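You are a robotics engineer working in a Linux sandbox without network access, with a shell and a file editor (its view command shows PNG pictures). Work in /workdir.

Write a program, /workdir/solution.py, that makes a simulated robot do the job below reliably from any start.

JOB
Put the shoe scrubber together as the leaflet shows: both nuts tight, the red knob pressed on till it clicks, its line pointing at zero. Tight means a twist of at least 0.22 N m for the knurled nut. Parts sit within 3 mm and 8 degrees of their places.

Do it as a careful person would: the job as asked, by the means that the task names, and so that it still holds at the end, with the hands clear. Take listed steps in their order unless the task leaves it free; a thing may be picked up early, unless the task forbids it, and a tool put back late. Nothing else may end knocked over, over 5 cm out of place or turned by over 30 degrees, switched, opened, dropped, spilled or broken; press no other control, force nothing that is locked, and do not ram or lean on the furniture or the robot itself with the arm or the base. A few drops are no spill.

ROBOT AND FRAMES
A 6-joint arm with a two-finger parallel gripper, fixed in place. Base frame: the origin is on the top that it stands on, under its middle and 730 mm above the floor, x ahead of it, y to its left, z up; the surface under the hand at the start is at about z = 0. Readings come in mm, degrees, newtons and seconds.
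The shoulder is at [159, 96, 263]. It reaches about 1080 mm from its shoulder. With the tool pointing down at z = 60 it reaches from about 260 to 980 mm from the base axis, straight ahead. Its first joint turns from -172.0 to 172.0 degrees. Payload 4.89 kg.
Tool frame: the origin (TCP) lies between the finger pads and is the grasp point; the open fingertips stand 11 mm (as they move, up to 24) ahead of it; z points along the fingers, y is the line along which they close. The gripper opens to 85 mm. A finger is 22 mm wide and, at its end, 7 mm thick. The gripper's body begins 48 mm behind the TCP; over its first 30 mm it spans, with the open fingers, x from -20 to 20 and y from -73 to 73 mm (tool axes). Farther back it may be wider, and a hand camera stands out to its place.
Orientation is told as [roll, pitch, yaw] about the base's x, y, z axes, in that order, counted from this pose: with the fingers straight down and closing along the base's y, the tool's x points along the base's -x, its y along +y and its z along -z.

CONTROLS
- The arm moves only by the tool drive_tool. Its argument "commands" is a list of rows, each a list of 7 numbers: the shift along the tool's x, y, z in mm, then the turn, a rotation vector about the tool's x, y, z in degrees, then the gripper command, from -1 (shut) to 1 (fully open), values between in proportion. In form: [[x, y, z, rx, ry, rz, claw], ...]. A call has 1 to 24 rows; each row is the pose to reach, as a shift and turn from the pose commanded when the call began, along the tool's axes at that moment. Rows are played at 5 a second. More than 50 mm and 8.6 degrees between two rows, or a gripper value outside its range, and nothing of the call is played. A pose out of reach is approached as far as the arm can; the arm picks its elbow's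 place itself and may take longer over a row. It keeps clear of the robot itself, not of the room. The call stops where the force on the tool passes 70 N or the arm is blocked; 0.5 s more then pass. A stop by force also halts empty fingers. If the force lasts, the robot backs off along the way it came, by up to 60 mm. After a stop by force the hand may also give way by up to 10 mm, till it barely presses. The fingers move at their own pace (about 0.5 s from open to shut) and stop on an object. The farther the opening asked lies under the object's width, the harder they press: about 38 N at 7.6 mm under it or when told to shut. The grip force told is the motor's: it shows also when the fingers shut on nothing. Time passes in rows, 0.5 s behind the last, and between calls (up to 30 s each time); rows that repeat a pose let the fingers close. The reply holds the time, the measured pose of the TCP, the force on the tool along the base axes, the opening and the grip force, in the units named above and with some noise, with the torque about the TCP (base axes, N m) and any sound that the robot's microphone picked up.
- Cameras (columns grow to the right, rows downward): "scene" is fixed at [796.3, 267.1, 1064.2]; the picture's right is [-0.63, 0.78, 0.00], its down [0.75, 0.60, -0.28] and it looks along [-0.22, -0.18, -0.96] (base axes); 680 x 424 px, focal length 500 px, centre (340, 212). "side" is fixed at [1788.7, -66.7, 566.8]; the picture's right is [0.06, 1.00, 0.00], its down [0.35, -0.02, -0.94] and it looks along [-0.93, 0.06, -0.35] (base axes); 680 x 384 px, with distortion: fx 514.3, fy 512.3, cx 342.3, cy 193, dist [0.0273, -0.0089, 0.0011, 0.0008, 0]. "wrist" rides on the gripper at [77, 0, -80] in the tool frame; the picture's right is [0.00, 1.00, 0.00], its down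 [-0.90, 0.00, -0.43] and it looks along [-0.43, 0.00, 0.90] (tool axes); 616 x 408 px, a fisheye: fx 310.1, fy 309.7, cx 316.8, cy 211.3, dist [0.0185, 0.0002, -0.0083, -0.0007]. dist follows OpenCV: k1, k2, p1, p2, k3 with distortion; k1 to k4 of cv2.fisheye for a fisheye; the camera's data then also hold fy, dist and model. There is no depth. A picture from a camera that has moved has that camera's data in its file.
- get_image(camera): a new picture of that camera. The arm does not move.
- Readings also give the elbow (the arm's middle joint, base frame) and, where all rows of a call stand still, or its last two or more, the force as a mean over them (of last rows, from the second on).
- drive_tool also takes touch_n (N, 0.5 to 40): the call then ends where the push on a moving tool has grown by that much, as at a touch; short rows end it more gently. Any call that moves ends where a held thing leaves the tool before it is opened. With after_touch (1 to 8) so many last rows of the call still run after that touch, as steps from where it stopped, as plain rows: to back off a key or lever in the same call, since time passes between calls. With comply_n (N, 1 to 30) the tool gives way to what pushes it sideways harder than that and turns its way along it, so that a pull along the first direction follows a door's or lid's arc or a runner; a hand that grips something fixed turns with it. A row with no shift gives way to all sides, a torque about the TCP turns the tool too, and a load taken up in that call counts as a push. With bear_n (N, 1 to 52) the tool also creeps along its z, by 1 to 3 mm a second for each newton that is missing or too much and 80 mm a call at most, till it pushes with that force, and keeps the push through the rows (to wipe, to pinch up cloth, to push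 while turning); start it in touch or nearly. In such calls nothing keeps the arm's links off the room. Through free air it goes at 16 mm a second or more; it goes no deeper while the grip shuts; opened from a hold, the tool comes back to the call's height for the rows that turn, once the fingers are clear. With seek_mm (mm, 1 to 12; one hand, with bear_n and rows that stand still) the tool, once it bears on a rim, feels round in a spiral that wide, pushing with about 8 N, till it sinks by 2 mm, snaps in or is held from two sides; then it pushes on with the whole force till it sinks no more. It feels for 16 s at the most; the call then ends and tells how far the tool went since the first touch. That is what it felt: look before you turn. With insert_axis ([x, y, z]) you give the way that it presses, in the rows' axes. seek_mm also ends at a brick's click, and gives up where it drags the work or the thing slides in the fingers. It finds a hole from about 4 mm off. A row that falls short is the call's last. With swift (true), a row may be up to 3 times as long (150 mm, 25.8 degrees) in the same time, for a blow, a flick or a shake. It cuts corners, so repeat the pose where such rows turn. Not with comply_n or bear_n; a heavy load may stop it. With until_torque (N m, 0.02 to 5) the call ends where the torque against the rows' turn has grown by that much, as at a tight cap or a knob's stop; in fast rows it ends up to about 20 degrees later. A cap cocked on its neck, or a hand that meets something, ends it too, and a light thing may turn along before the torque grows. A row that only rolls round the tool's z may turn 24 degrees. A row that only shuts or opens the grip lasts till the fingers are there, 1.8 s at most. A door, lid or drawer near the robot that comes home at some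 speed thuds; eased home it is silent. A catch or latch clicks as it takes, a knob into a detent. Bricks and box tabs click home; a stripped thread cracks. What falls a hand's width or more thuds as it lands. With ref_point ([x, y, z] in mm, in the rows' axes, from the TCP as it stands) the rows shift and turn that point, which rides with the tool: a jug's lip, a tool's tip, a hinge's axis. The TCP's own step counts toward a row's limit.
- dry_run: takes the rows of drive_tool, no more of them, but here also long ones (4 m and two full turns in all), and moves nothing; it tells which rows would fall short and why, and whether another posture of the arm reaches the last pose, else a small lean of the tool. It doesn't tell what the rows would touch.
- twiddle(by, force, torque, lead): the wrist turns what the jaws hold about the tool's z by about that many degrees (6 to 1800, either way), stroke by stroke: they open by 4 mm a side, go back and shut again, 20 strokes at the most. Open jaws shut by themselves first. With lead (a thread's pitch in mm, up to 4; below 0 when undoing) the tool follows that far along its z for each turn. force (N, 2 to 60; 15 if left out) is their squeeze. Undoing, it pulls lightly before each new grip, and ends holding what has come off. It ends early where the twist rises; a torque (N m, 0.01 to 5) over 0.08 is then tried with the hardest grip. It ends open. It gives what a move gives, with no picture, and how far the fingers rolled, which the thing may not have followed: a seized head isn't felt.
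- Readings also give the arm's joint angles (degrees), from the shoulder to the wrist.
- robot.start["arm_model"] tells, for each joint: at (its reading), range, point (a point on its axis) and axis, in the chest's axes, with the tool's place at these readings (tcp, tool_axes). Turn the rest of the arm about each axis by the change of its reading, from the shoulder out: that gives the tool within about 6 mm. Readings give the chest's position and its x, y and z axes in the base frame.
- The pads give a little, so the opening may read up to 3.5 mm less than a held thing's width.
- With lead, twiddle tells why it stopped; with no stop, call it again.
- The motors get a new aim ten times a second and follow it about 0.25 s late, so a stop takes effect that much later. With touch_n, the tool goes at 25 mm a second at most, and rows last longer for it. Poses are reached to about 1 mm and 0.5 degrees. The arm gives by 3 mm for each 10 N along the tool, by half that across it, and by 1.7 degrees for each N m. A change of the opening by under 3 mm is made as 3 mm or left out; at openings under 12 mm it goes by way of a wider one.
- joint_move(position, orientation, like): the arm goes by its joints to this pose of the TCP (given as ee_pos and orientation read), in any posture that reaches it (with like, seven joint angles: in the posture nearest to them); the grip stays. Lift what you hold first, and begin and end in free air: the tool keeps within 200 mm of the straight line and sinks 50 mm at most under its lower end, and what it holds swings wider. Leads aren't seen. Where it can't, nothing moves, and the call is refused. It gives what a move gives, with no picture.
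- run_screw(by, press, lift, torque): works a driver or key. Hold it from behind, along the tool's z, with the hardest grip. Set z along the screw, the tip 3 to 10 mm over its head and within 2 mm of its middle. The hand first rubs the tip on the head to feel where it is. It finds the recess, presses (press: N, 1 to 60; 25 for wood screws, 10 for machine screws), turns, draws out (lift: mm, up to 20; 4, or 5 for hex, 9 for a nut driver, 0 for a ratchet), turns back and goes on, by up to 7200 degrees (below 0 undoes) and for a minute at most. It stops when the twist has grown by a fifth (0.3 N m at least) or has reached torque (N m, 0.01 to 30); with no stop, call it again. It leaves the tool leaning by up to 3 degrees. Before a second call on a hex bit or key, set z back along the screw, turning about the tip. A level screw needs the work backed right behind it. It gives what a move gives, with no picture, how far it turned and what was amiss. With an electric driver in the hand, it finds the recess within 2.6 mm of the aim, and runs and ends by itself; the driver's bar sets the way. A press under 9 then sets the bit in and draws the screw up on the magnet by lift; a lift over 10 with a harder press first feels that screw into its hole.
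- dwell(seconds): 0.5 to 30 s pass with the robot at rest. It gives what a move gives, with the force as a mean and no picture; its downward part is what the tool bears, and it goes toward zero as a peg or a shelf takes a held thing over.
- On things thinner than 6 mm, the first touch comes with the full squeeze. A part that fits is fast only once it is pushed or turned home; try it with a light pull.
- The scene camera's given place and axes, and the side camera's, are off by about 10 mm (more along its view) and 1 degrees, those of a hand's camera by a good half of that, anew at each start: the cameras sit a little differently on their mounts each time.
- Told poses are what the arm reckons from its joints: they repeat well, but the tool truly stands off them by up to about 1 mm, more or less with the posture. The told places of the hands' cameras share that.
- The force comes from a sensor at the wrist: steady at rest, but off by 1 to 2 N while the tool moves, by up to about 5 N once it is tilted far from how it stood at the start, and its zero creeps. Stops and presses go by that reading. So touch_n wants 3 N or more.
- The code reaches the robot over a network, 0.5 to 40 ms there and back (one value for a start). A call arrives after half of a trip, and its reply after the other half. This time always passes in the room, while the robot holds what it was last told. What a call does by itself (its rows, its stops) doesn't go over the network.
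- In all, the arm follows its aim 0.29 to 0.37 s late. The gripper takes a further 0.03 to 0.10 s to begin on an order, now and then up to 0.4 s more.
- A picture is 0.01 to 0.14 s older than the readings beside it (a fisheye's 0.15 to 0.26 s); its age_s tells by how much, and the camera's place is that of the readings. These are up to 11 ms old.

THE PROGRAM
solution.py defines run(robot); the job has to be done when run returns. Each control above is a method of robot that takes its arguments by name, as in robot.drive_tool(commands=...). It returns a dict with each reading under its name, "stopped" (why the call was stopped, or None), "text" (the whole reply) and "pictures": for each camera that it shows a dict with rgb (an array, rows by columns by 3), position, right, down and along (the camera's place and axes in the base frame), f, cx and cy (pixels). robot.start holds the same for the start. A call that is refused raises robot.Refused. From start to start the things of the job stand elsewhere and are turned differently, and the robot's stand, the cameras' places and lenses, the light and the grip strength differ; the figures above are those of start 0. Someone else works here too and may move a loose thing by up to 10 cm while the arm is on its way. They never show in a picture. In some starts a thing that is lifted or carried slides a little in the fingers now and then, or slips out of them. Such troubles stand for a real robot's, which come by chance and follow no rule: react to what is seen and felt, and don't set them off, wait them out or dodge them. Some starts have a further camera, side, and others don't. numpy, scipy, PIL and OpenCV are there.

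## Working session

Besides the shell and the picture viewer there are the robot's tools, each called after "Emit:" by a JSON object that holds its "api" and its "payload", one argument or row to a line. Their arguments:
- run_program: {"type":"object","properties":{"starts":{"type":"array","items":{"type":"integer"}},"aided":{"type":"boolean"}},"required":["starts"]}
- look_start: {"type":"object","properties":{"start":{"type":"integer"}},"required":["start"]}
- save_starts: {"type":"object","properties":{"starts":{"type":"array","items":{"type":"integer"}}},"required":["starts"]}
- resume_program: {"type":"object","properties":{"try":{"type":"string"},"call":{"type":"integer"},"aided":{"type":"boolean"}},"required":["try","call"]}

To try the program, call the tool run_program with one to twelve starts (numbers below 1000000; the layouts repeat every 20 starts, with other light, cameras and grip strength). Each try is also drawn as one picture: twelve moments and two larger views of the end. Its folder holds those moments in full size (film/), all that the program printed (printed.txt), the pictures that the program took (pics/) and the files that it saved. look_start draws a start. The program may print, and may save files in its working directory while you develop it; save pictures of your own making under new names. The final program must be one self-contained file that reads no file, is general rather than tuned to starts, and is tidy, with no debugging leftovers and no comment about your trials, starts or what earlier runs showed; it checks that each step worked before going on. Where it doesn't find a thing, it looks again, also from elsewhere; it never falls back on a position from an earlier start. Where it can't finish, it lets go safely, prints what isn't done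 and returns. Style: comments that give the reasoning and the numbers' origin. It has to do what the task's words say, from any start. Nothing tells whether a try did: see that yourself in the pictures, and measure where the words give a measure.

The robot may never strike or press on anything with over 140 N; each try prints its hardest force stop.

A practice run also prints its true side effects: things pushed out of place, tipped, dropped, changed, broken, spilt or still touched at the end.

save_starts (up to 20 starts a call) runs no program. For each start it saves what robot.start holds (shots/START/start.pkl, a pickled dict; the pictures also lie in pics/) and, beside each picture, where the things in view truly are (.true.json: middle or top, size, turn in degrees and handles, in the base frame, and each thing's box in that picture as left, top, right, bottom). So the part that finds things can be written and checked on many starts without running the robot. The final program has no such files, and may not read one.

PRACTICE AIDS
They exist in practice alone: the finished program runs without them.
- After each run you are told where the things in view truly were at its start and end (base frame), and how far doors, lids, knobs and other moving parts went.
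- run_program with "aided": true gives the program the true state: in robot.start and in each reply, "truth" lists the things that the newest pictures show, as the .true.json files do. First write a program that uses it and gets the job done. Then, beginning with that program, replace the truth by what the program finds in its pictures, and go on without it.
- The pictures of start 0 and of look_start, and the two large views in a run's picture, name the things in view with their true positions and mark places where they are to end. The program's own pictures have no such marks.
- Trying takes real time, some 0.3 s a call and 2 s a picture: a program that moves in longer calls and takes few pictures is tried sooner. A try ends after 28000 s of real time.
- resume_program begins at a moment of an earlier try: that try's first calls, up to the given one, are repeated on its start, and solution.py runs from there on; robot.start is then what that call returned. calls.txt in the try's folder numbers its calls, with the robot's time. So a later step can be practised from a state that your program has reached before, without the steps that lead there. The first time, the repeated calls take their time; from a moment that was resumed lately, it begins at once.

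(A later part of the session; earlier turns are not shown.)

```bash
cd /workdir && ls && wc -l src/*.py && cat dev/build.sh dev/nonut.py
```

```text
__pycache__
dev
pics
runs
shots
solution.py
src
start0
tmp
   76 src/a_head.py
  161 src/b_view.py
  170 src/c_fit.py
   85 src/d_models.py
  159 src/e_find.py
  254 src/f_arm.py
  385 src/g_bench.py
  493 src/h_job.py
 1783 total
#!/bin/bash
# dev/sol.py: library with DEV lines; solution.py: dev build (default) or clean final build ("final")
cd /workdir; cat src/*.py > dev/sol.py
if [ "$1" = final ]; then grep -v '  # DEV$' dev/sol.py > solution.py; else cat dev/sol.py dev/hook.py $1 > solution.py; fi
Job.screw_down=lambda self,seat: self.let_go(NUT)
```

```bash
cd /workdir && cat src/a_head.py src/f_arm.py
```

```text
"""Put the shoe scrubber together as its leaflet shows.

Order of the leaflet: seal collars, blue, yellow and white brush discs, knurled
nuts, splash guard, then speed knob and soap cup.

The hand camera is first calibrated against the arm's own motion. Every part is
then found by its colours, measured by fitting its edges, measured again in the
fingers, brought home by feel, and looked at in its place before the next step.

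Lengths are in mm, angles in degrees, forces in N. A pose is a 4 x 4 matrix.
"""
import cv2
import numpy as np
from scipy.optimize import least_squares
from scipy.spatial.transform import Rotation

UP = np.array([0.0, 0.0, 1.0])


# ------------------------------------------------------------------ geometry

def wrap(angle, period=360.0):
    return (angle + period / 2) % period - period / 2


def rot(axis, angle):
    return Rotation.from_euler(axis, angle, degrees=True).as_matrix()


def pose(position, matrix=None):
    result = np.eye(4)
    result[:3, 3] = position
    if matrix is not None:
        result[:3, :3] = matrix
    return result


def upright(x, y, z, yaw=0.0):
    return pose([x, y, z], rot('z', yaw))


def apply(frame, points):
    return np.asarray(points, float) @ frame[:3, :3].T + frame[:3, 3]


def inverse(frame):
    return pose(-frame[:3, :3].T @ frame[:3, 3], frame[:3, :3].T)


def yaw_of(frame):
    return np.degrees(np.arctan2(frame[1, 0] - frame[0, 1], frame[0, 0] + frame[1, 1]))


def tilt_of(frame):
    return np.degrees(np.arccos(np.clip(frame[2, 2], -1, 1)))


def heading(angle):
    return np.array([np.cos(np.radians(angle)), np.sin(np.radians(angle)), 0.0])


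def apart(a, b):
    """Level distance between two points."""
    return float(np.hypot(a[0] - b[0], a[1] - b[1]))


def nudged(frame, step):
    """The frame shifted by step[:3] and turned by step[3:], along its own axes."""
    return frame @ pose(step[:3], Rotation.from_rotvec(step[3:], degrees=True).as_matrix())


def difference(start, end):
    """The step for which nudged(start, step) is end."""
    change = inverse(start) @ end
    return np.r_[change[:3, 3], Rotation.from_matrix(change[:3, :3]).as_rotvec(degrees=True)]


# ------------------------------------------------------------------ the arm

FINGERS_DOWN = np.diag([-1.0, 1.0, -1.0])
# From the robot's arm_model: first axis, shoulder height, the two links, the wrist's
# offsets across and along the arm's plane, and the length from the wrist to the TCP.
AXIS = np.array([60.0, 0.0, 0.0])
SHOULDER_HEIGHT, UPPER_ARM, FOREARM = 263.0, 425.0, 392.0
WRIST_ACROSS, WRIST_ALONG, HAND = 133.8, 100.0, 242.0
# The elbow's range of 2 to 164 degrees as a distance from the shoulder, the nearest that the
# wrist may come to the arm's column, and the last joint's range, each with a little to spare.
SPAN, NEAREST_WRIST, LAST_JOINT = (155.0, 808.0), 195.0, 172.0
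# With the first joint turned farther right than this, the forearm meets the mast on the robot's stand.
MAST_AT = -113.0
# A wall may stand close behind the robot, so the elbow swings back hardly beyond the
# shoulder's housing, unless the work itself lies too near for that.
ELBOW_ROOM = 40.0
# Close to the column, the hand camera's housing can meet the shoulder's.
SHOULDER_RADIUS, CAMERA_CORNERS = 68.0, [[100, y, z] for y in (-40, 40) for z in (-62, -110)]


def hand_pose(position, yaw, lean=0.0):
    """Fingers down; the camera sits opposite to heading(yaw). A positive lean lowers the camera's side."""
    return pose(position, rot('z', yaw) @ FINGERS_DOWN @ rot('y', -lean))


class Posture:
    """How the arm stands for a tool pose: its first and last joint, and where wrist and elbow are."""

    def __init__(self, tool):
        wrist = tool[:3, 3] - HAND * tool[:3, 2]
        radius = max(apart(wrist, AXIS), WRIST_ACROSS + 1)
        self.first = bearing_of(wrist) - np.degrees(np.arcsin(WRIST_ACROSS / radius))
        ahead, across = heading(self.first), heading(self.first + 90)
        # The wrist's middle link is square to the fingers and lies in the arm's plane.
        link = (tool[:3, 2] @ ahead) * UP - tool[2, 2] * ahead
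        link /= np.linalg.norm(link)
        self.last = np.degrees(np.arctan2(link @ tool[:3, 1], -link @ tool[:3, 0]))
        shoulder = AXIS + SHOULDER_HEIGHT * UP
        forearm_end = wrist - WRIST_ALONG * link - WRIST_ACROSS * across - shoulder
        span = np.linalg.norm(forearm_end)
        bend = np.arccos(min((UPPER_ARM ** 2 + span ** 2 - FOREARM ** 2) / (2 * UPPER_ARM * span), 1))
        self.elbow_back = -UPPER_ARM * np.cos(np.arctan2(forearm_end[2], forearm_end @ ahead) + bend)
        corners = apply(tool, CAMERA_CORNERS) - shoulder
        camera_gap = np.hypot(corners @ ahead, corners[:, 2]).min() - SHOULDER_RADIUS
        # How far the arm is from being too stretched or too folded, and from any limit at all.
        self.outward = SPAN[1] - span
        self.inward = min(span - SPAN[0], radius - NEAREST_WRIST, camera_gap)
        self.spare = min(self.outward, self.inward, LAST_JOINT - abs(self.last), self.first - MAST_AT)


def bearing_of(point):
    return np.degrees(np.arctan2(point[1], point[0] - AXIS[0]))


def reachable(tool, margin=0.0):
    """Whether the arm gets there with some room to spare, in mm and degrees."""
    return Posture(tool).spare >= margin


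def within_reach(tool, elbow_room=np.inf):
    """The pose, drawn toward or away from the arm's column as far as the elbow needs."""
    tool = tool.copy()
    for _ in range(150):
        arm = Posture(tool)
        if arm.outward < 5:
            tool[:3, 3] -= heading(arm.first) * min(6 - arm.outward, 20)
        elif arm.inward < 3 or arm.elbow_back > elbow_room:
            tool[:3, 3] += 2 * heading(bearing_of(tool[:3, 3] - HAND * tool[:3, 2]))
        else:
            break
    return tool


def raised(frame, height):
    return pose(frame[:3, 3] + height * UP, frame[:3, :3])


def at_height(frame, z):
    return raised(frame, z - frame[2, 3])


def backed(tool, distance):
    return nudged(tool, [0, 0, -distance, 0, 0, 0])


def between(start, end, share):
    """A pose part of the way. A long way is an arc about the column, which keeps the arm from folding up."""
    def angles(tool):
        # The yaw is counted so that it never winds past the last joint's ends.
        result, arm = Rotation.from_matrix(tool[:3, :3] @ FINGERS_DOWN).as_euler('ZYX', degrees=True), Posture(tool)
        result[0] = arm.first - arm.last + wrap(result[0] - arm.first + arm.last)
        return result

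    def mix(measure):
        return measure(start) + (measure(end) - measure(start)) * share

    at, matrix = mix(lambda tool: tool[:3, 3]), rot('ZYX', mix(angles)) @ FINGERS_DOWN
    if apart(start[:3, 3], end[:3, 3]) < 80:
        return pose(at, matrix)
    bearing, radius = mix(lambda tool: np.array([bearing_of(tool[:3, 3]), apart(tool[:3, 3], AXIS)]))
    return within_reach(pose(AXIS + radius * heading(bearing) + at[2] * UP, matrix))


def route(waypoints, step):
    """Poses along the legs, about a step apart and within a row's limits of 50 mm and 8.6 degrees."""
    poses = []
    for start, end in zip(waypoints, waypoints[1:]):
        whole = difference(start, end)
        count = int(max(np.linalg.norm(whole[:3]) / step, np.linalg.norm(whole[3:]) / 7.5)) + 1
        while True:
            leg = [start, *[between(start, end, share) for share in np.arange(1, count) / count], end]
            sizes = np.linalg.norm(np.reshape([difference(p, q) for p, q in zip(leg, leg[1:])], (-1, 2, 3)), axis=2)
            if count > 90 or (sizes < [48, 8.4]).all():
                break
            count += count // 6 + 1
        poses += leg[1:]
    return poses


def hand_points(opening):
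    """Points all over the pads, knuckles, body and camera, in the tool's axes."""
    tip, inner = tip_reach(opening), opening / 2
    boxes = [([-11, inner, tip - 37], [11, inner + 9, tip]), ([-11, -inner - 9, tip - 37], [11, -inner, tip]),
             ([-20, inner - 5, -78], [20, inner + 31, tip - 37]), ([-20, -inner - 31, -78], [20, 5 - inner, tip - 37]),
             ([-20, -45, -78], [20, 45, -48]), ([-42, -45, -140], [42, 45, -78]), ([30, -40, -110], [100, 40, -62])]
    grids = [np.meshgrid(*[np.linspace(a, b, int((b - a) / 14) + 2) for a, b in zip(low, high)]) for low, high in boxes]
    return np.vstack([np.stack(grid, -1).reshape(-1, 3) for grid in grids])


class Block:
    """Room taken from the table up to a height: a rectangle about a frame, widened by a radius."""

    def __init__(self, frame, top, radius=0.0, half=(0.0, 0.0)):
        self.to_own, self.top = inverse(upright(*frame[:2, 3], 0, yaw_of(frame))), top
        self.radius, self.half = radius, np.array(half)

    def distance(self, points):
        beside = np.maximum(np.abs(apply(self.to_own, points)[..., :2]) - self.half, 0)
        level, above = np.linalg.norm(beside, axis=-1) - self.radius, points[..., 2] - self.top
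        return np.where((level > 0) & (above > 0), np.hypot(level, above), np.maximum(level, above))


def clearance(tool, points, blocks):
    """Least distance of points in the tool's axes from the blocks, as far as it is under 50 mm."""
    points = apply(tool, points)
    reach = np.linalg.norm(points[:, :2] - tool[:2, 3], axis=1).max() + 50
    near = [block for block in blocks if block.distance(tool[:3, 3] * [1, 1, 0]) < reach]
    return min([50, *[block.distance(points).min() for block in near]])


class Trouble(Exception):
    """A step went wrong in a way that another attempt may mend."""


class Arm:
    """The robot's controls, with rows worked out from the measured pose."""

    def __init__(self, robot):
        self.robot = robot
        self.claw = 1.0
        self.mount = np.zeros(6)
        self.gripped = None  # the opening on the part that is held
        self.heard = ''
        self.read(robot.start)

    def read(self, reply):
        self.tool = pose(reply['ee_pos'], rot('xyz', reply['orientation']) @ FINGERS_DOWN)
        self.at = self.tool[:3, 3]
        self.opening = reply['width']
        self.force = np.array(reply.get('mean force', reply['force']), float)
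        self.twist = reply['wrist_torque'][2]
        self.stopped = reply['stopped']
        self.heard += str(reply.get('heard', ''))
        if self.gripped is not None and self.opening < max(self.gripped - 8, 1.5):
            self.gripped = None
            raise Trouble('the part slipped out of the fingers')

    def rows(self, poses):
        return [[*map(float, difference(self.tool, p)), self.claw] for p in poses]

    def play(self, poses, **options):
        self.read(self.robot.drive_tool(commands=self.rows(poses), **options))

    def move(self, *waypoints, step=40.0, hold=0, **options):
        """Go through the poses and rest for some rows; false if something stopped the hand."""
        poses = route([self.tool, *waypoints], step)
        while poses:
            # 20 rows turn less than a half circle, and leave room for the resting rows.
            batch, poses = poses[:20], poses[20:]
            self.play(batch + batch[-1:] * (0 if poses else hold), **options)
            if self.stopped:
                return False
        return True

    def travel(self, *waypoints, step=40.0, hold=3):
        """Go through free air. Where the arm is held up, it goes a little way back as it came."""
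        start, target = self.tool, waypoints[-1]
        free = self.move(*waypoints, step=step, hold=hold)
        # Having borne a load, the arm may stand some millimetres beside its aim.
        if free and hold and 3 < np.linalg.norm(self.at - target[:3, 3]) < 15:
            self.move(target, hold=hold)
        if not free or np.linalg.norm(self.at - target[:3, 3]) > 8:
            way = [start, *route([start, *waypoints], 40)]
            here = max(np.argmin([np.linalg.norm(difference(self.tool, tool)) for tool in way]), 1)
            self.move(*way[max(here - 3, 0):here][::-1], step=20)
            raise Trouble('the arm was held up on its way')

    def can_follow(self, waypoints):
        """Asks the robot, which also knows its own stand."""
        poses = [self.tool]
        for start, end in zip([self.tool, *waypoints], waypoints):
            leg = route([start, end], 40)
            poses += leg[::-max(len(leg) // 4, 1)][::-1]
        return 'fall short' not in self.robot.dry_run(commands=self.rows(poses[1:][-24:]))['text']

    def settle(self, target):
        """Close the gap left by a long move. The motors aim in steps of about 1.1 mm and 0.5 degrees."""
        for _ in range(3):
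            gap = difference(self.tool, target)
            if apart(self.at, target[:3, 3]) < 0.7 and abs(gap[2]) < 1 and np.abs(gap[3:]).max() < 0.45:
                break
            self.move(target, hold=2)

    def aim_opening(self, width):
        self.claw = float(np.clip(width / 42.5 - 1, -1, 1))

    def set_opening(self, width):
        self.aim_opening(width)
        self.play([self.tool] * 4)

    def grip(self, width):
        """Shut the fingers on a thing of this width. The pads give, so the opening may read 3.5 mm less."""
        self.set_opening(0)
        if not max(width - 4, 1.5) < self.opening < width + 2.5:
            raise Trouble(f'the fingers shut to {self.opening} mm instead of {width}')
        self.gripped = self.opening

    def release(self, width):
        self.gripped = None
        self.set_opening(width)

    def twiddle(self, angle, torque, lead):
        """Spin a nut with a light squeeze; true if its twist rose."""
        self.read(self.robot.twiddle(by=angle, force=15, torque=torque, lead=lead))
        self.aim_opening(self.opening)
        return bool(self.stopped)

    def look_at_scene(self):
        return View(self.robot.get_image(camera='scene')['pictures']['scene'])

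    def look(self):
        picture = self.robot.get_image(camera='wrist')['pictures']['wrist']
        return View(picture, self.tool, self.opening, self.mount)
```

```bash
cd /workdir && cat src/g_bench.py
```

```text
# ------------------------------------------------------------------ what stands where

TRAVEL_Z = 235.0  # TCP height at which a hanging disc passes 20 mm over the nuts
SURVEY_Z = 330.0  # the fingertips pass 40 mm over the leaflet, the tallest thing on the table
TRAY_RIM = 12.0
GUARD_SAG = 40.0  # how much lower the guard hangs if it slides to the fingertips and swings by 8 degrees


class Unfinished(Exception):
    """The job cannot go on."""


class Kind:
    """A sort of part. It is gripped at a width, to a depth under its top, and fits again after each period."""

    def __init__(self, name, edges, score, radius, height, width, depth, period=None):
        self.name, self.edges, self.score = name, edges, score
        self.radius, self.height, self.width, self.depth, self.period = radius, height, width, depth, period
        self.square_hole = period == 90


COLLAR = Kind('seal collar', collar_edges, collar_score, 25, 14, 30, 8, 90)
BLUE = Kind('blue brush disc', disc_edges, coloured_disc_score('blue'), 41, 26, 30, 10, 90)
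YELLOW = Kind('yellow brush disc', disc_edges, coloured_disc_score('yellow'), 41, 26, 30, 10, 90)
WHITE = Kind('white brush disc', disc_edges, white_disc_score, 41, 26, 30, 10, 90)
NUT = Kind('knurled nut', nut_edges, nut_score, 17, 22, 34, 11)
KNOB = Kind('speed knob', knob_edges, knob_score, 16, 20, 32, 11, 360)
CUP = Kind('soap cup', cup_edges, cup_score, 21, 46, 42, 18)
GUARD = Kind('splash guard', guard_edges, None, 2, GUARD_HEIGHT, 4, 25, 180)
# Where two kinds seem to stand in one place, the one with the more telling colours is right.
ROUND_KINDS = (BLUE, YELLOW, CUP, KNOB, NUT, WHITE, COLLAR)


class Part:
    def __init__(self, kind, frame, score=1.0, views=()):
        self.kind, self.frame, self.score, self.views = kind, frame, score, list(views)

    @property
    def at(self):
        return self.frame[:3, 3]

    def block(self):
        return Block(self.frame, self.at[2], self.kind.radius, (GUARD_HALF if self.kind is GUARD else 0, 0))


def fit_part(kind, views, frame, leeway, reaches=(5, 4, 3, 2)):
    """The best fit of a part whose turn is not yet known. leeway is that of its shifts and tilts."""
    if kind.square_hole:
        for _ in range(2):
            turned = frame @ upright(0, 0, 0, square_turn(views, frame))
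            fit = fit_edges(views, kind.edges, turned, [*leeway, 0.1], reaches)
            frame = fit.frame
        return fit
    turns, play = range(0, 360, 15) if kind is KNOB else [0], 6 if kind.period else 0.01
    fits = [fit_edges(views, kind.edges, frame @ upright(0, 0, 0, turn), [*leeway, play], reaches) for turn in turns]
    return max(fits, key=lambda fit: fit.share)


class Load:
    """A part in the fingers. Later pictures are held against the one taken when it was gripped."""

    def __init__(self, part, view):
        self.kind = kind = part.kind
        # The fingers centre the part, and straighten it if it lay aslant.
        leeway = [2, 2, 0.05, *[0.05 + tilt_of(part.frame) / 2] * 2]
        shifts = (0, -3, 3, -6, 6) if kind is GUARD else (0,)
        fits = {x: fit_part(kind, [view], part.frame @ upright(x, 0, 0), leeway, (6, 4, 3, 2)) for x in shifts}
        fit = fits[max(shifts, key=lambda x: fits[x].share - 0.02 * abs(x))]
        log('gripped', difference(part.frame, fit.frame), round(fit.share, 2), TRUTH(kind, fit))  # DEV
        if fit.share < 0.35:
            raise Trouble(f'the {kind.name} is not in the fingers as it should be')
        self.edges = edges_as_seen(view, kind.edges, fit.frame)
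        self.edges_frame = self.held = inverse(view.tool) @ fit.frame
        self.hole_turns = [0.0]

    def follow(self, view):
        """Update `held`, the part's frame in the tool's: it may have slid down or swung between the pads."""
        kind = self.kind
        if kind is GUARD:
            # It is seen edge on, which shows neither a slide nor a swing.
            starts, leeway = [view.tool @ self.edges_frame], [2, 2, 0.05, 0.05, 0.05, 3]
        else:
            pads = pose([0, 0, tip_reach(kind.width) - kind.depth / 2])
            swings = [nudged(pads, [0, 0, 0, 0, angle, 0]) @ inverse(pads) for angle in (0, -10, 10)]
            starts = [raised(view.tool @ swing @ self.edges_frame, -drop)
                      for drop in (0, 3, 6, 9, -3, -6) for swing in swings]
            leeway = [3, 3, 3, 5, 5, 3 if kind is KNOB else 0.1]
        fits = [fit_edges([view], lambda eye: self.edges, start, leeway, (6, 4, 3, 2)) for start in starts]
        fit = max(fits, key=lambda fit: fit.share + 0.15 * (fit is fits[0]))
        log('held', difference(starts[0], fit.frame), round(fit.share, 2), round(fits[0].share, 2), TRUTH(kind, fit))  # DEV
        if fit.share < 0.4:
            if kind is GUARD:
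                return
            raise Trouble(f'the {kind.name} sits badly in the fingers')
        self.edges_frame = inverse(view.tool) @ fit.frame
        # The light on the hole's chamfer changes as the hand turns, so its turn is taken from all pictures.
        self.hole_turns.append(square_turn([view], fit.frame) if kind.square_hole else 0.0)
        self.held = self.edges_frame @ upright(0, 0, 0, np.median(self.hole_turns))

    def underside(self):
        """Points along the part's lower edge, in the tool's axes."""
        if self.kind is GUARD:
            z = -GUARD_HEIGHT - GUARD_SAG
            return apply(self.held, np.linspace([-GUARD_HALF, 0, z], [GUARD_HALF, 0, z], 15))
        return apply(self.held, circle(self.kind.radius, -self.kind.height, ANY, 16)[:, :3])


def facing_yaw(point):
    """The hand's yaw with the last joint in the middle of its range."""
    return Posture(hand_pose(point, 0)).first


def at_radius(point, low, high):
    """The point on the table, moved toward or away from the arm's column till it lies between two radii."""
    radius = apart(point, AXIS)
    return AXIS + (np.array([*point[:2], 0]) - AXIS) * np.clip(radius, low, high) / radius


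class Bench:
    """What is known of the table, the looking that keeps it up to date, and the ways across it."""

    def __init__(self, arm):
        self.arm = arm
        self.base = None
        self.stacks = [DECK_Z, DECK_Z]
        self.guard_in = False
        self.loose = []
        self.load = None
        self.table = np.zeros((0, 2), np.float32)

    # ---- moving about

    def blocks(self, without=None, spindle=None, deck=True):
        """All that the hand has to keep clear of, but for the part, spindle or deck that it works on."""
        blocks = [part.block() for part in self.loose if part is not without]
        blocks.append(Block(self.base, CHANNEL_TOP if deck else 0, 0, BASE_HALF))
        for index, (at, top) in enumerate(zip(SPINDLES, self.stacks)):
            if index != spindle:
                frame = self.base @ upright(*at, 0)
                blocks += [Block(frame, top, WHITE.radius), Block(frame, NUT_TOP, NUT.radius if top > 140 else 9)]
        if self.guard_in:
            blocks.append(Block(self.base @ upright(*CHANNEL, 0), DECK_Z + GUARD_HEIGHT, 3, (GUARD_HALF, 0)))
        return blocks

    def beside_base(self, point):
        """Level distance from the base; zero over it."""
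        return Block(self.base, np.inf, 0, BASE_HALF).distance(point)

    def body(self):
        """Points all over the hand and what it carries, in the tool's axes."""
        return np.vstack([hand_points(self.arm.opening), self.load.underside()]) if self.load else hand_points(85)

    def hang(self, tool):
        """How far the hand or its load reaches below the TCP."""
        return -(self.body() @ tool[2, :3]).min()

    def climb(self, tool, height):
        """Waypoints from a pose up to a height.

        Over the base the way is straight up, for the leaflet may stand close by. Elsewhere it slants
        outward, which keeps the elbow forward, as soon as it is clear of what lies around.
        """
        top = at_height(tool, max(height, tool[2, 3]))
        if self.beside_base(tool[:3, 3]) < 20:
            return [within_reach(top)]
        top, points, blocks = within_reach(top, ELBOW_ROOM), self.body(), self.blocks()
        for z in [*np.arange(tool[2, 3], top[2, 3], 20), top[2, 3]]:
            corner = within_reach(at_height(tool, z))
            if all(clearance(way, points, blocks) > 15 for way in [corner, *route([corner, top], 20)]):
                break
        return [corner, top]

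    def way_to(self, target, height=None):
        """Waypoints up, across and down; high enough to pass over the nuts unless a height is given."""
        height = height or max(TRAVEL_Z, NUT_TOP + 20 + self.hang(target))
        return [*self.climb(self.arm.tool, height), *self.climb(target, height)[::-1], target]

    def go(self, target, height=None):
        self.arm.travel(*self.way_to(target, height))

    def look_from(self, tool, height=None):
        self.go(tool, height)
        return self.arm.look()

    def look_down_on(self, spot, aside=0.0):
        """A picture from above a spot. Over a near one the hand leans inward, which keeps the elbow forward."""
        # At 290 mm the camera, which sits behind the fingers, is still clear of the arm's column.
        spot = at_radius(spot, 290, 1000)
        first = facing_yaw(spot)
        turn_back = np.clip(first, MAST_AT + 20, -MAST_AT - 20) - first
        spot = AXIS + apart(spot, AXIS) * heading(bearing_of(spot) + turn_back)
        at = spot + aside * heading(facing_yaw(spot) + 90)
        for lean in (0, -8, -16, -24):
            tool = hand_pose(at, facing_yaw(spot), lean)
            tool = at_height(tool, SURVEY_Z + max(self.hang(tool) - 40, 0))
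            if Posture(tool).elbow_back < ELBOW_ROOM:
                break
        return self.look_from(within_reach(tool, ELBOW_ROOM), tool[2, 3])

    # ---- the base

    def base_model(self, cover=None):
        """The base's edges, less those that a part covers."""
        def edges(eye):
            found = base_edges(eye, self.stacks, self.guard_in)
            if cover is None:
                return found
            kind, own = cover.kind, inverse(self.base) @ cover.frame
            if kind is GUARD:
                to_guard = inverse(own)
                hidden = crosses_box(apply(to_guard, eye), apply(to_guard, found[:, :3]),
                                     [-GUARD_HALF - 1, -3, -GUARD_HEIGHT], [GUARD_HALF + 1, 3, 0])
            else:
                x, y, top = own[:3, 3]
                wide_to = top - (kind.height / 2 if kind.square_hole else 0)
                hidden = hidden_by_drum(found[:, :3], eye, (x, y), kind.radius + 3, top - kind.height, wide_to)
            return found[~hidden]
        return edges

    def fit_base(self, views, guess, play=0.01):
        """The best fit near a guess from the colour search, which is good to about 6 mm and 3 degrees."""
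        starts = [nudged(guess, [x, y, 0, 0, 0, turn]) for x, y, turn in
                  ((0, 0, 0), (5, 0, 0), (-5, 0, 0), (0, 5, 0), (0, -5, 0), (0, 0, 3), (0, 0, -3))]
        leeway = [8, 8, 1 + 8 * play, play, play, 4]
        return max((fit_edges(views, self.base_model(), start, leeway, (7, 5, 4, 3, 2)) for start in starts),
                   key=lambda fit: fit.share)

    def find_base(self):
        """Find the base roughly, in the scene camera's pictures or by sweeping the hand camera over the table."""
        sweep = [AXIS + 520 * heading(bearing) for bearing in (0, 50, -50, 100, -100)]
        for spot in [None, None, *sweep]:
            views = [self.arm.look_at_scene(), self.arm.look() if spot is None else self.look_down_on(spot)]
            _, self.base = max((search_base(view, view.at_height(view.eye + view.frame[:3, 2], 0), reach)
                                for view, reach in zip(views, (700, 450))), key=lambda found: found[0])
            view = self.look_down_on(self.base[:3, 3])
            score, guess = search_base(view, self.base[:3, 3], 350)
            # The camera's seat is not known yet, so the base may seem raised and tilted.
            fit = self.fit_base([view], guess, play=1.0)
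            log('find_base', score, fit.at, fit.yaw, fit.share, fit.count)  # DEV
            if score > 0.4 and fit.share > 0.45:
                self.base = upright(*fit.at[:2], 0, fit.yaw)
                return
        raise Unfinished('the scrubber base was not found')

    def calibrate_camera(self):
        """Picture the base from all round, with turns, shifts and leans, and work out the camera's seat."""
        middle = at_radius(self.base[:3, 3], 380, 720)
        yaw = facing_yaw(middle)
        # The elbow may swing as far as the work on the base will need anyway.
        room = max(ELBOW_ROOM, Posture(hand_pose(self.base[:3, 3] + TRAVEL_Z * UP, yaw)).elbow_back)
        stations = ((0, 0, 0, 0, 300), (-75, 0, 0, -50, 260), (-145, 15, 0, 0, 245), (-20, -18, 0, 0, 245),
                    (70, 18, 0, 50, 245), (145, 0, 0, 0, 260), (60, -10, 40, 0, 230))
        views = []
        for twist in (0, 12):
            for turn, lean, ahead, aside, z in stations:
                at = middle + ahead * heading(yaw) + aside * heading(yaw + 90) + z * UP
                self.arm.travel(within_reach(hand_pose(at, yaw + turn + twist, lean), room))
                views.append(self.arm.look())
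            self.arm.mount, agreeing = calibrate(views)
            for view in views:
                view.remount(self.arm.mount)
            fit = self.fit_base(views, search_base(views[0], self.base[:3, 3], 350)[1])
            log('mount', self.arm.mount, agreeing, 'base', fit.at, fit.yaw, fit.share)  # DEV
            if agreeing > 200 and fit.share > 0.6:
                self.base = fit.frame
                return
        raise Trouble('the hand camera could not be calibrated')

    def follow_base(self, view, cover=None):
        """Bring the base's place up to date from a close picture; it stands loose and may have shifted."""
        fit = fit_edges([view], self.base_model(cover), self.base, [1.5, 1.5, 0.3, 0.03, 0.03, 0.4])
        log('follow_base', difference(self.base, fit.frame)[[0, 1, 2, 5]], round(fit.share, 2), fit.count)  # DEV
        # A picture that shows only a few of its edges proves nothing either way.
        if fit.share >= 0.5 and fit.count >= 25:
            self.base = upright(*fit.at, fit.yaw)
        elif fit.count >= 60:
            raise Trouble('the base is not where it was')

    def refind_base(self):
        for _ in range(2):
            views = [self.look_down_on(self.base[:3, 3], aside) for aside in (-45, 45)]
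            guesses = [self.base] + [search_base(view, self.base[:3, 3], 350)[1] for view in views]
            fit = max((self.fit_base(views, guess) for guess in guesses), key=lambda fit: fit.share)
            log('refind_base', fit.at, fit.yaw, fit.share, fit.count)  # DEV
            if fit.share > 0.5:
                self.base = upright(*fit.at, fit.yaw)
                return
            self.find_base()
        raise Unfinished('the scrubber base was lost from sight')

    # ---- the loose parts

    def may_lie_at(self, point, floor=0.0):
        """A loose part lies beside the base or, if it fell there, on the deck between the seats."""
        if floor:
            seats = apply(self.base, [[*at, 0] for at in (*SPINDLES, RING, KNOB_PIN)])
            return self.beside_base(point) < 1 and min(apart(point, seat) for seat in seats) > 20
        return 150 < apart(point, AXIS) < 1060 and self.beside_base(point) > 8

    def survey(self, spot, floor):
        """The parts around a spot. Two pictures must agree, which rules out the leaflet's and the floor's shapes."""
        views = [self.look_down_on(spot, aside) for aside in (-45, 45)]
        charts = [Chart(view, [*spot[:2], floor], 260) for view in views]
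        self.note_table(charts[0])
        seen = []
        for kind in ROUND_KINDS:
            # Parts stand on the table or, 4 mm higher, on a tray.
            for score, point in charts[0].peaks(np.minimum(*map(kind.score, charts)), kind.height + 2, 0.3):
                free = all(apart(point, part.at) > kind.radius + part.kind.radius - 10 for part in seen)
                if free and self.may_lie_at(point, floor):
                    fit = fit_part(kind, views, pose(point), [3, 3, 3, 0.01, 0.01], (3, 2, 2))
                    log('  seen', kind.name, round(score, 2), point[:2], 'fit', fit.at, round(fit.share, 2), TRUTH(kind, fit))  # DEV
                    if fit.share > 0.4 and -4 < fit.at[2] - kind.height - floor < 12:
                        seen.append(Part(kind, fit.frame, score * fit.share, views))
        score, frame = search_guard(charts, GUARD_HEIGHT + 4)
        if score > 0.45 and not self.guard_in and self.may_lie_at(frame[:3, 3], floor):
            fit = fit_edges(views, guard_edges, frame, [5, 5, 3, 0.01, 0.01, 3], (5, 4, 3, 2))
            log('  seen guard', round(score, 2), 'fit', fit.at, round(fit.share, 2), TRUTH(GUARD, fit))  # DEV
            # Any straight edge gives half of the guard's; only the guard gives both sides and its ends.
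            if fit.share > 0.63:
                seen.append(Part(GUARD, fit.frame, score * fit.share, views))
        self.loose = seen + [part for part in self.loose if (apart(part.at, spot) > 140 or floor)
                             and all(apart(part.at, other.at) > 30 for other in seen)]
        return seen

    def note_table(self, chart):
        """Add the wood in a chart to the table's outline. Specks and streaks on the floor do not count."""
        wood, seen = chart.layer('wood', -chart.centre[2])
        wood = (cv2.blur(wood * seen, (7, 7)) > 0.4).astype(np.uint8)
        wood = cv2.morphologyEx(wood, cv2.MORPH_OPEN, np.ones((int(70 / chart.cell),) * 2))
        corners = apply(self.base, [[x * BASE_HALF[0], y * BASE_HALF[1], 0] for x in (-1, 1) for y in (-1, 1)])
        points = np.vstack([self.table, chart.points(*np.nonzero(wood), 0)[:, :2], corners[:, :2]])
        self.table = cv2.convexHull(points.astype(np.float32))[:, 0]

    def inside_table(self, point):
        return cv2.pointPolygonTest(self.table, (float(point[0]), float(point[1])), True)

    def over_table(self, spot):
        """The spot, drawn toward the base till the hand over it stays within the table, clear of any wall."""
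        for share in np.linspace(0, 1, 40):
            nearer = spot + (self.base[:3, 3] - spot) * share
            if self.inside_table(nearer) > 120:
                break
        return nearer

    def spots_for(self, kind):
        """(spot, floor) to look for a part: where it was seen, where the scene camera suggests, then all round."""
        middle = self.base[:3, 3]
        yield from [(part.at, 0) for part in sorted(self.loose, key=lambda part: -part.score) if part.kind is kind]
        chart = Chart(self.arm.look_at_scene(), [*middle[:2], 0], 750)
        self.note_table(chart)

        def hints(sort):
            return [(score, point) for score, point in chart.peaks(sort.score(chart), 0, 0.4)
                    if self.inside_table(point) > -100 and self.may_lie_at(point)]

        # Parts lie together, so a hint beside a brightly coloured part is the likelier one.
        coloured = [point for sort in (YELLOW, CUP, KNOB, NUT, BLUE) for _, point in hints(sort)]
        ranked = sorted(hints(kind) if kind.score else [],
                        key=lambda hint: -hint[0] - 0.15 * sum(apart(hint[1], point) < 170 for point in coloured))
        rings = [[middle + radius * heading(bearing) for bearing in range(0, 360, step)]
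                 for radius, step in ((260, 45), (500, 30))]
        yield from [(self.over_table(spot), 0) for spot in [point for _, point in ranked[:3]] + coloured + rings[0]]
        yield middle, DECK_Z
        yield from [(self.over_table(spot), 0) for spot in rings[1]]

    def find(self, kind, false_finds):
        """A part of this kind; from a place that has twice proved false only if there is no other."""
        visited, doubtful = [], []
        for spot, floor in self.spots_for(kind):
            if floor or all(apart(spot, other) > 90 for other in visited):
                visited.append(spot)
                try:
                    found = [part for part in self.survey(spot, floor) if part.kind is kind]
                except Trouble:
                    continue
                for part in sorted(found, key=lambda part: apart(part.at, spot) / 1000 - part.score):
                    if sum(apart(part.at, place) < 10 for place in false_finds) < 2:
                        return part
                    doubtful.append(part)
        if not doubtful:
            raise Unfinished(f'no {kind.name} was found')
        return max(doubtful, key=lambda part: part.score)
```

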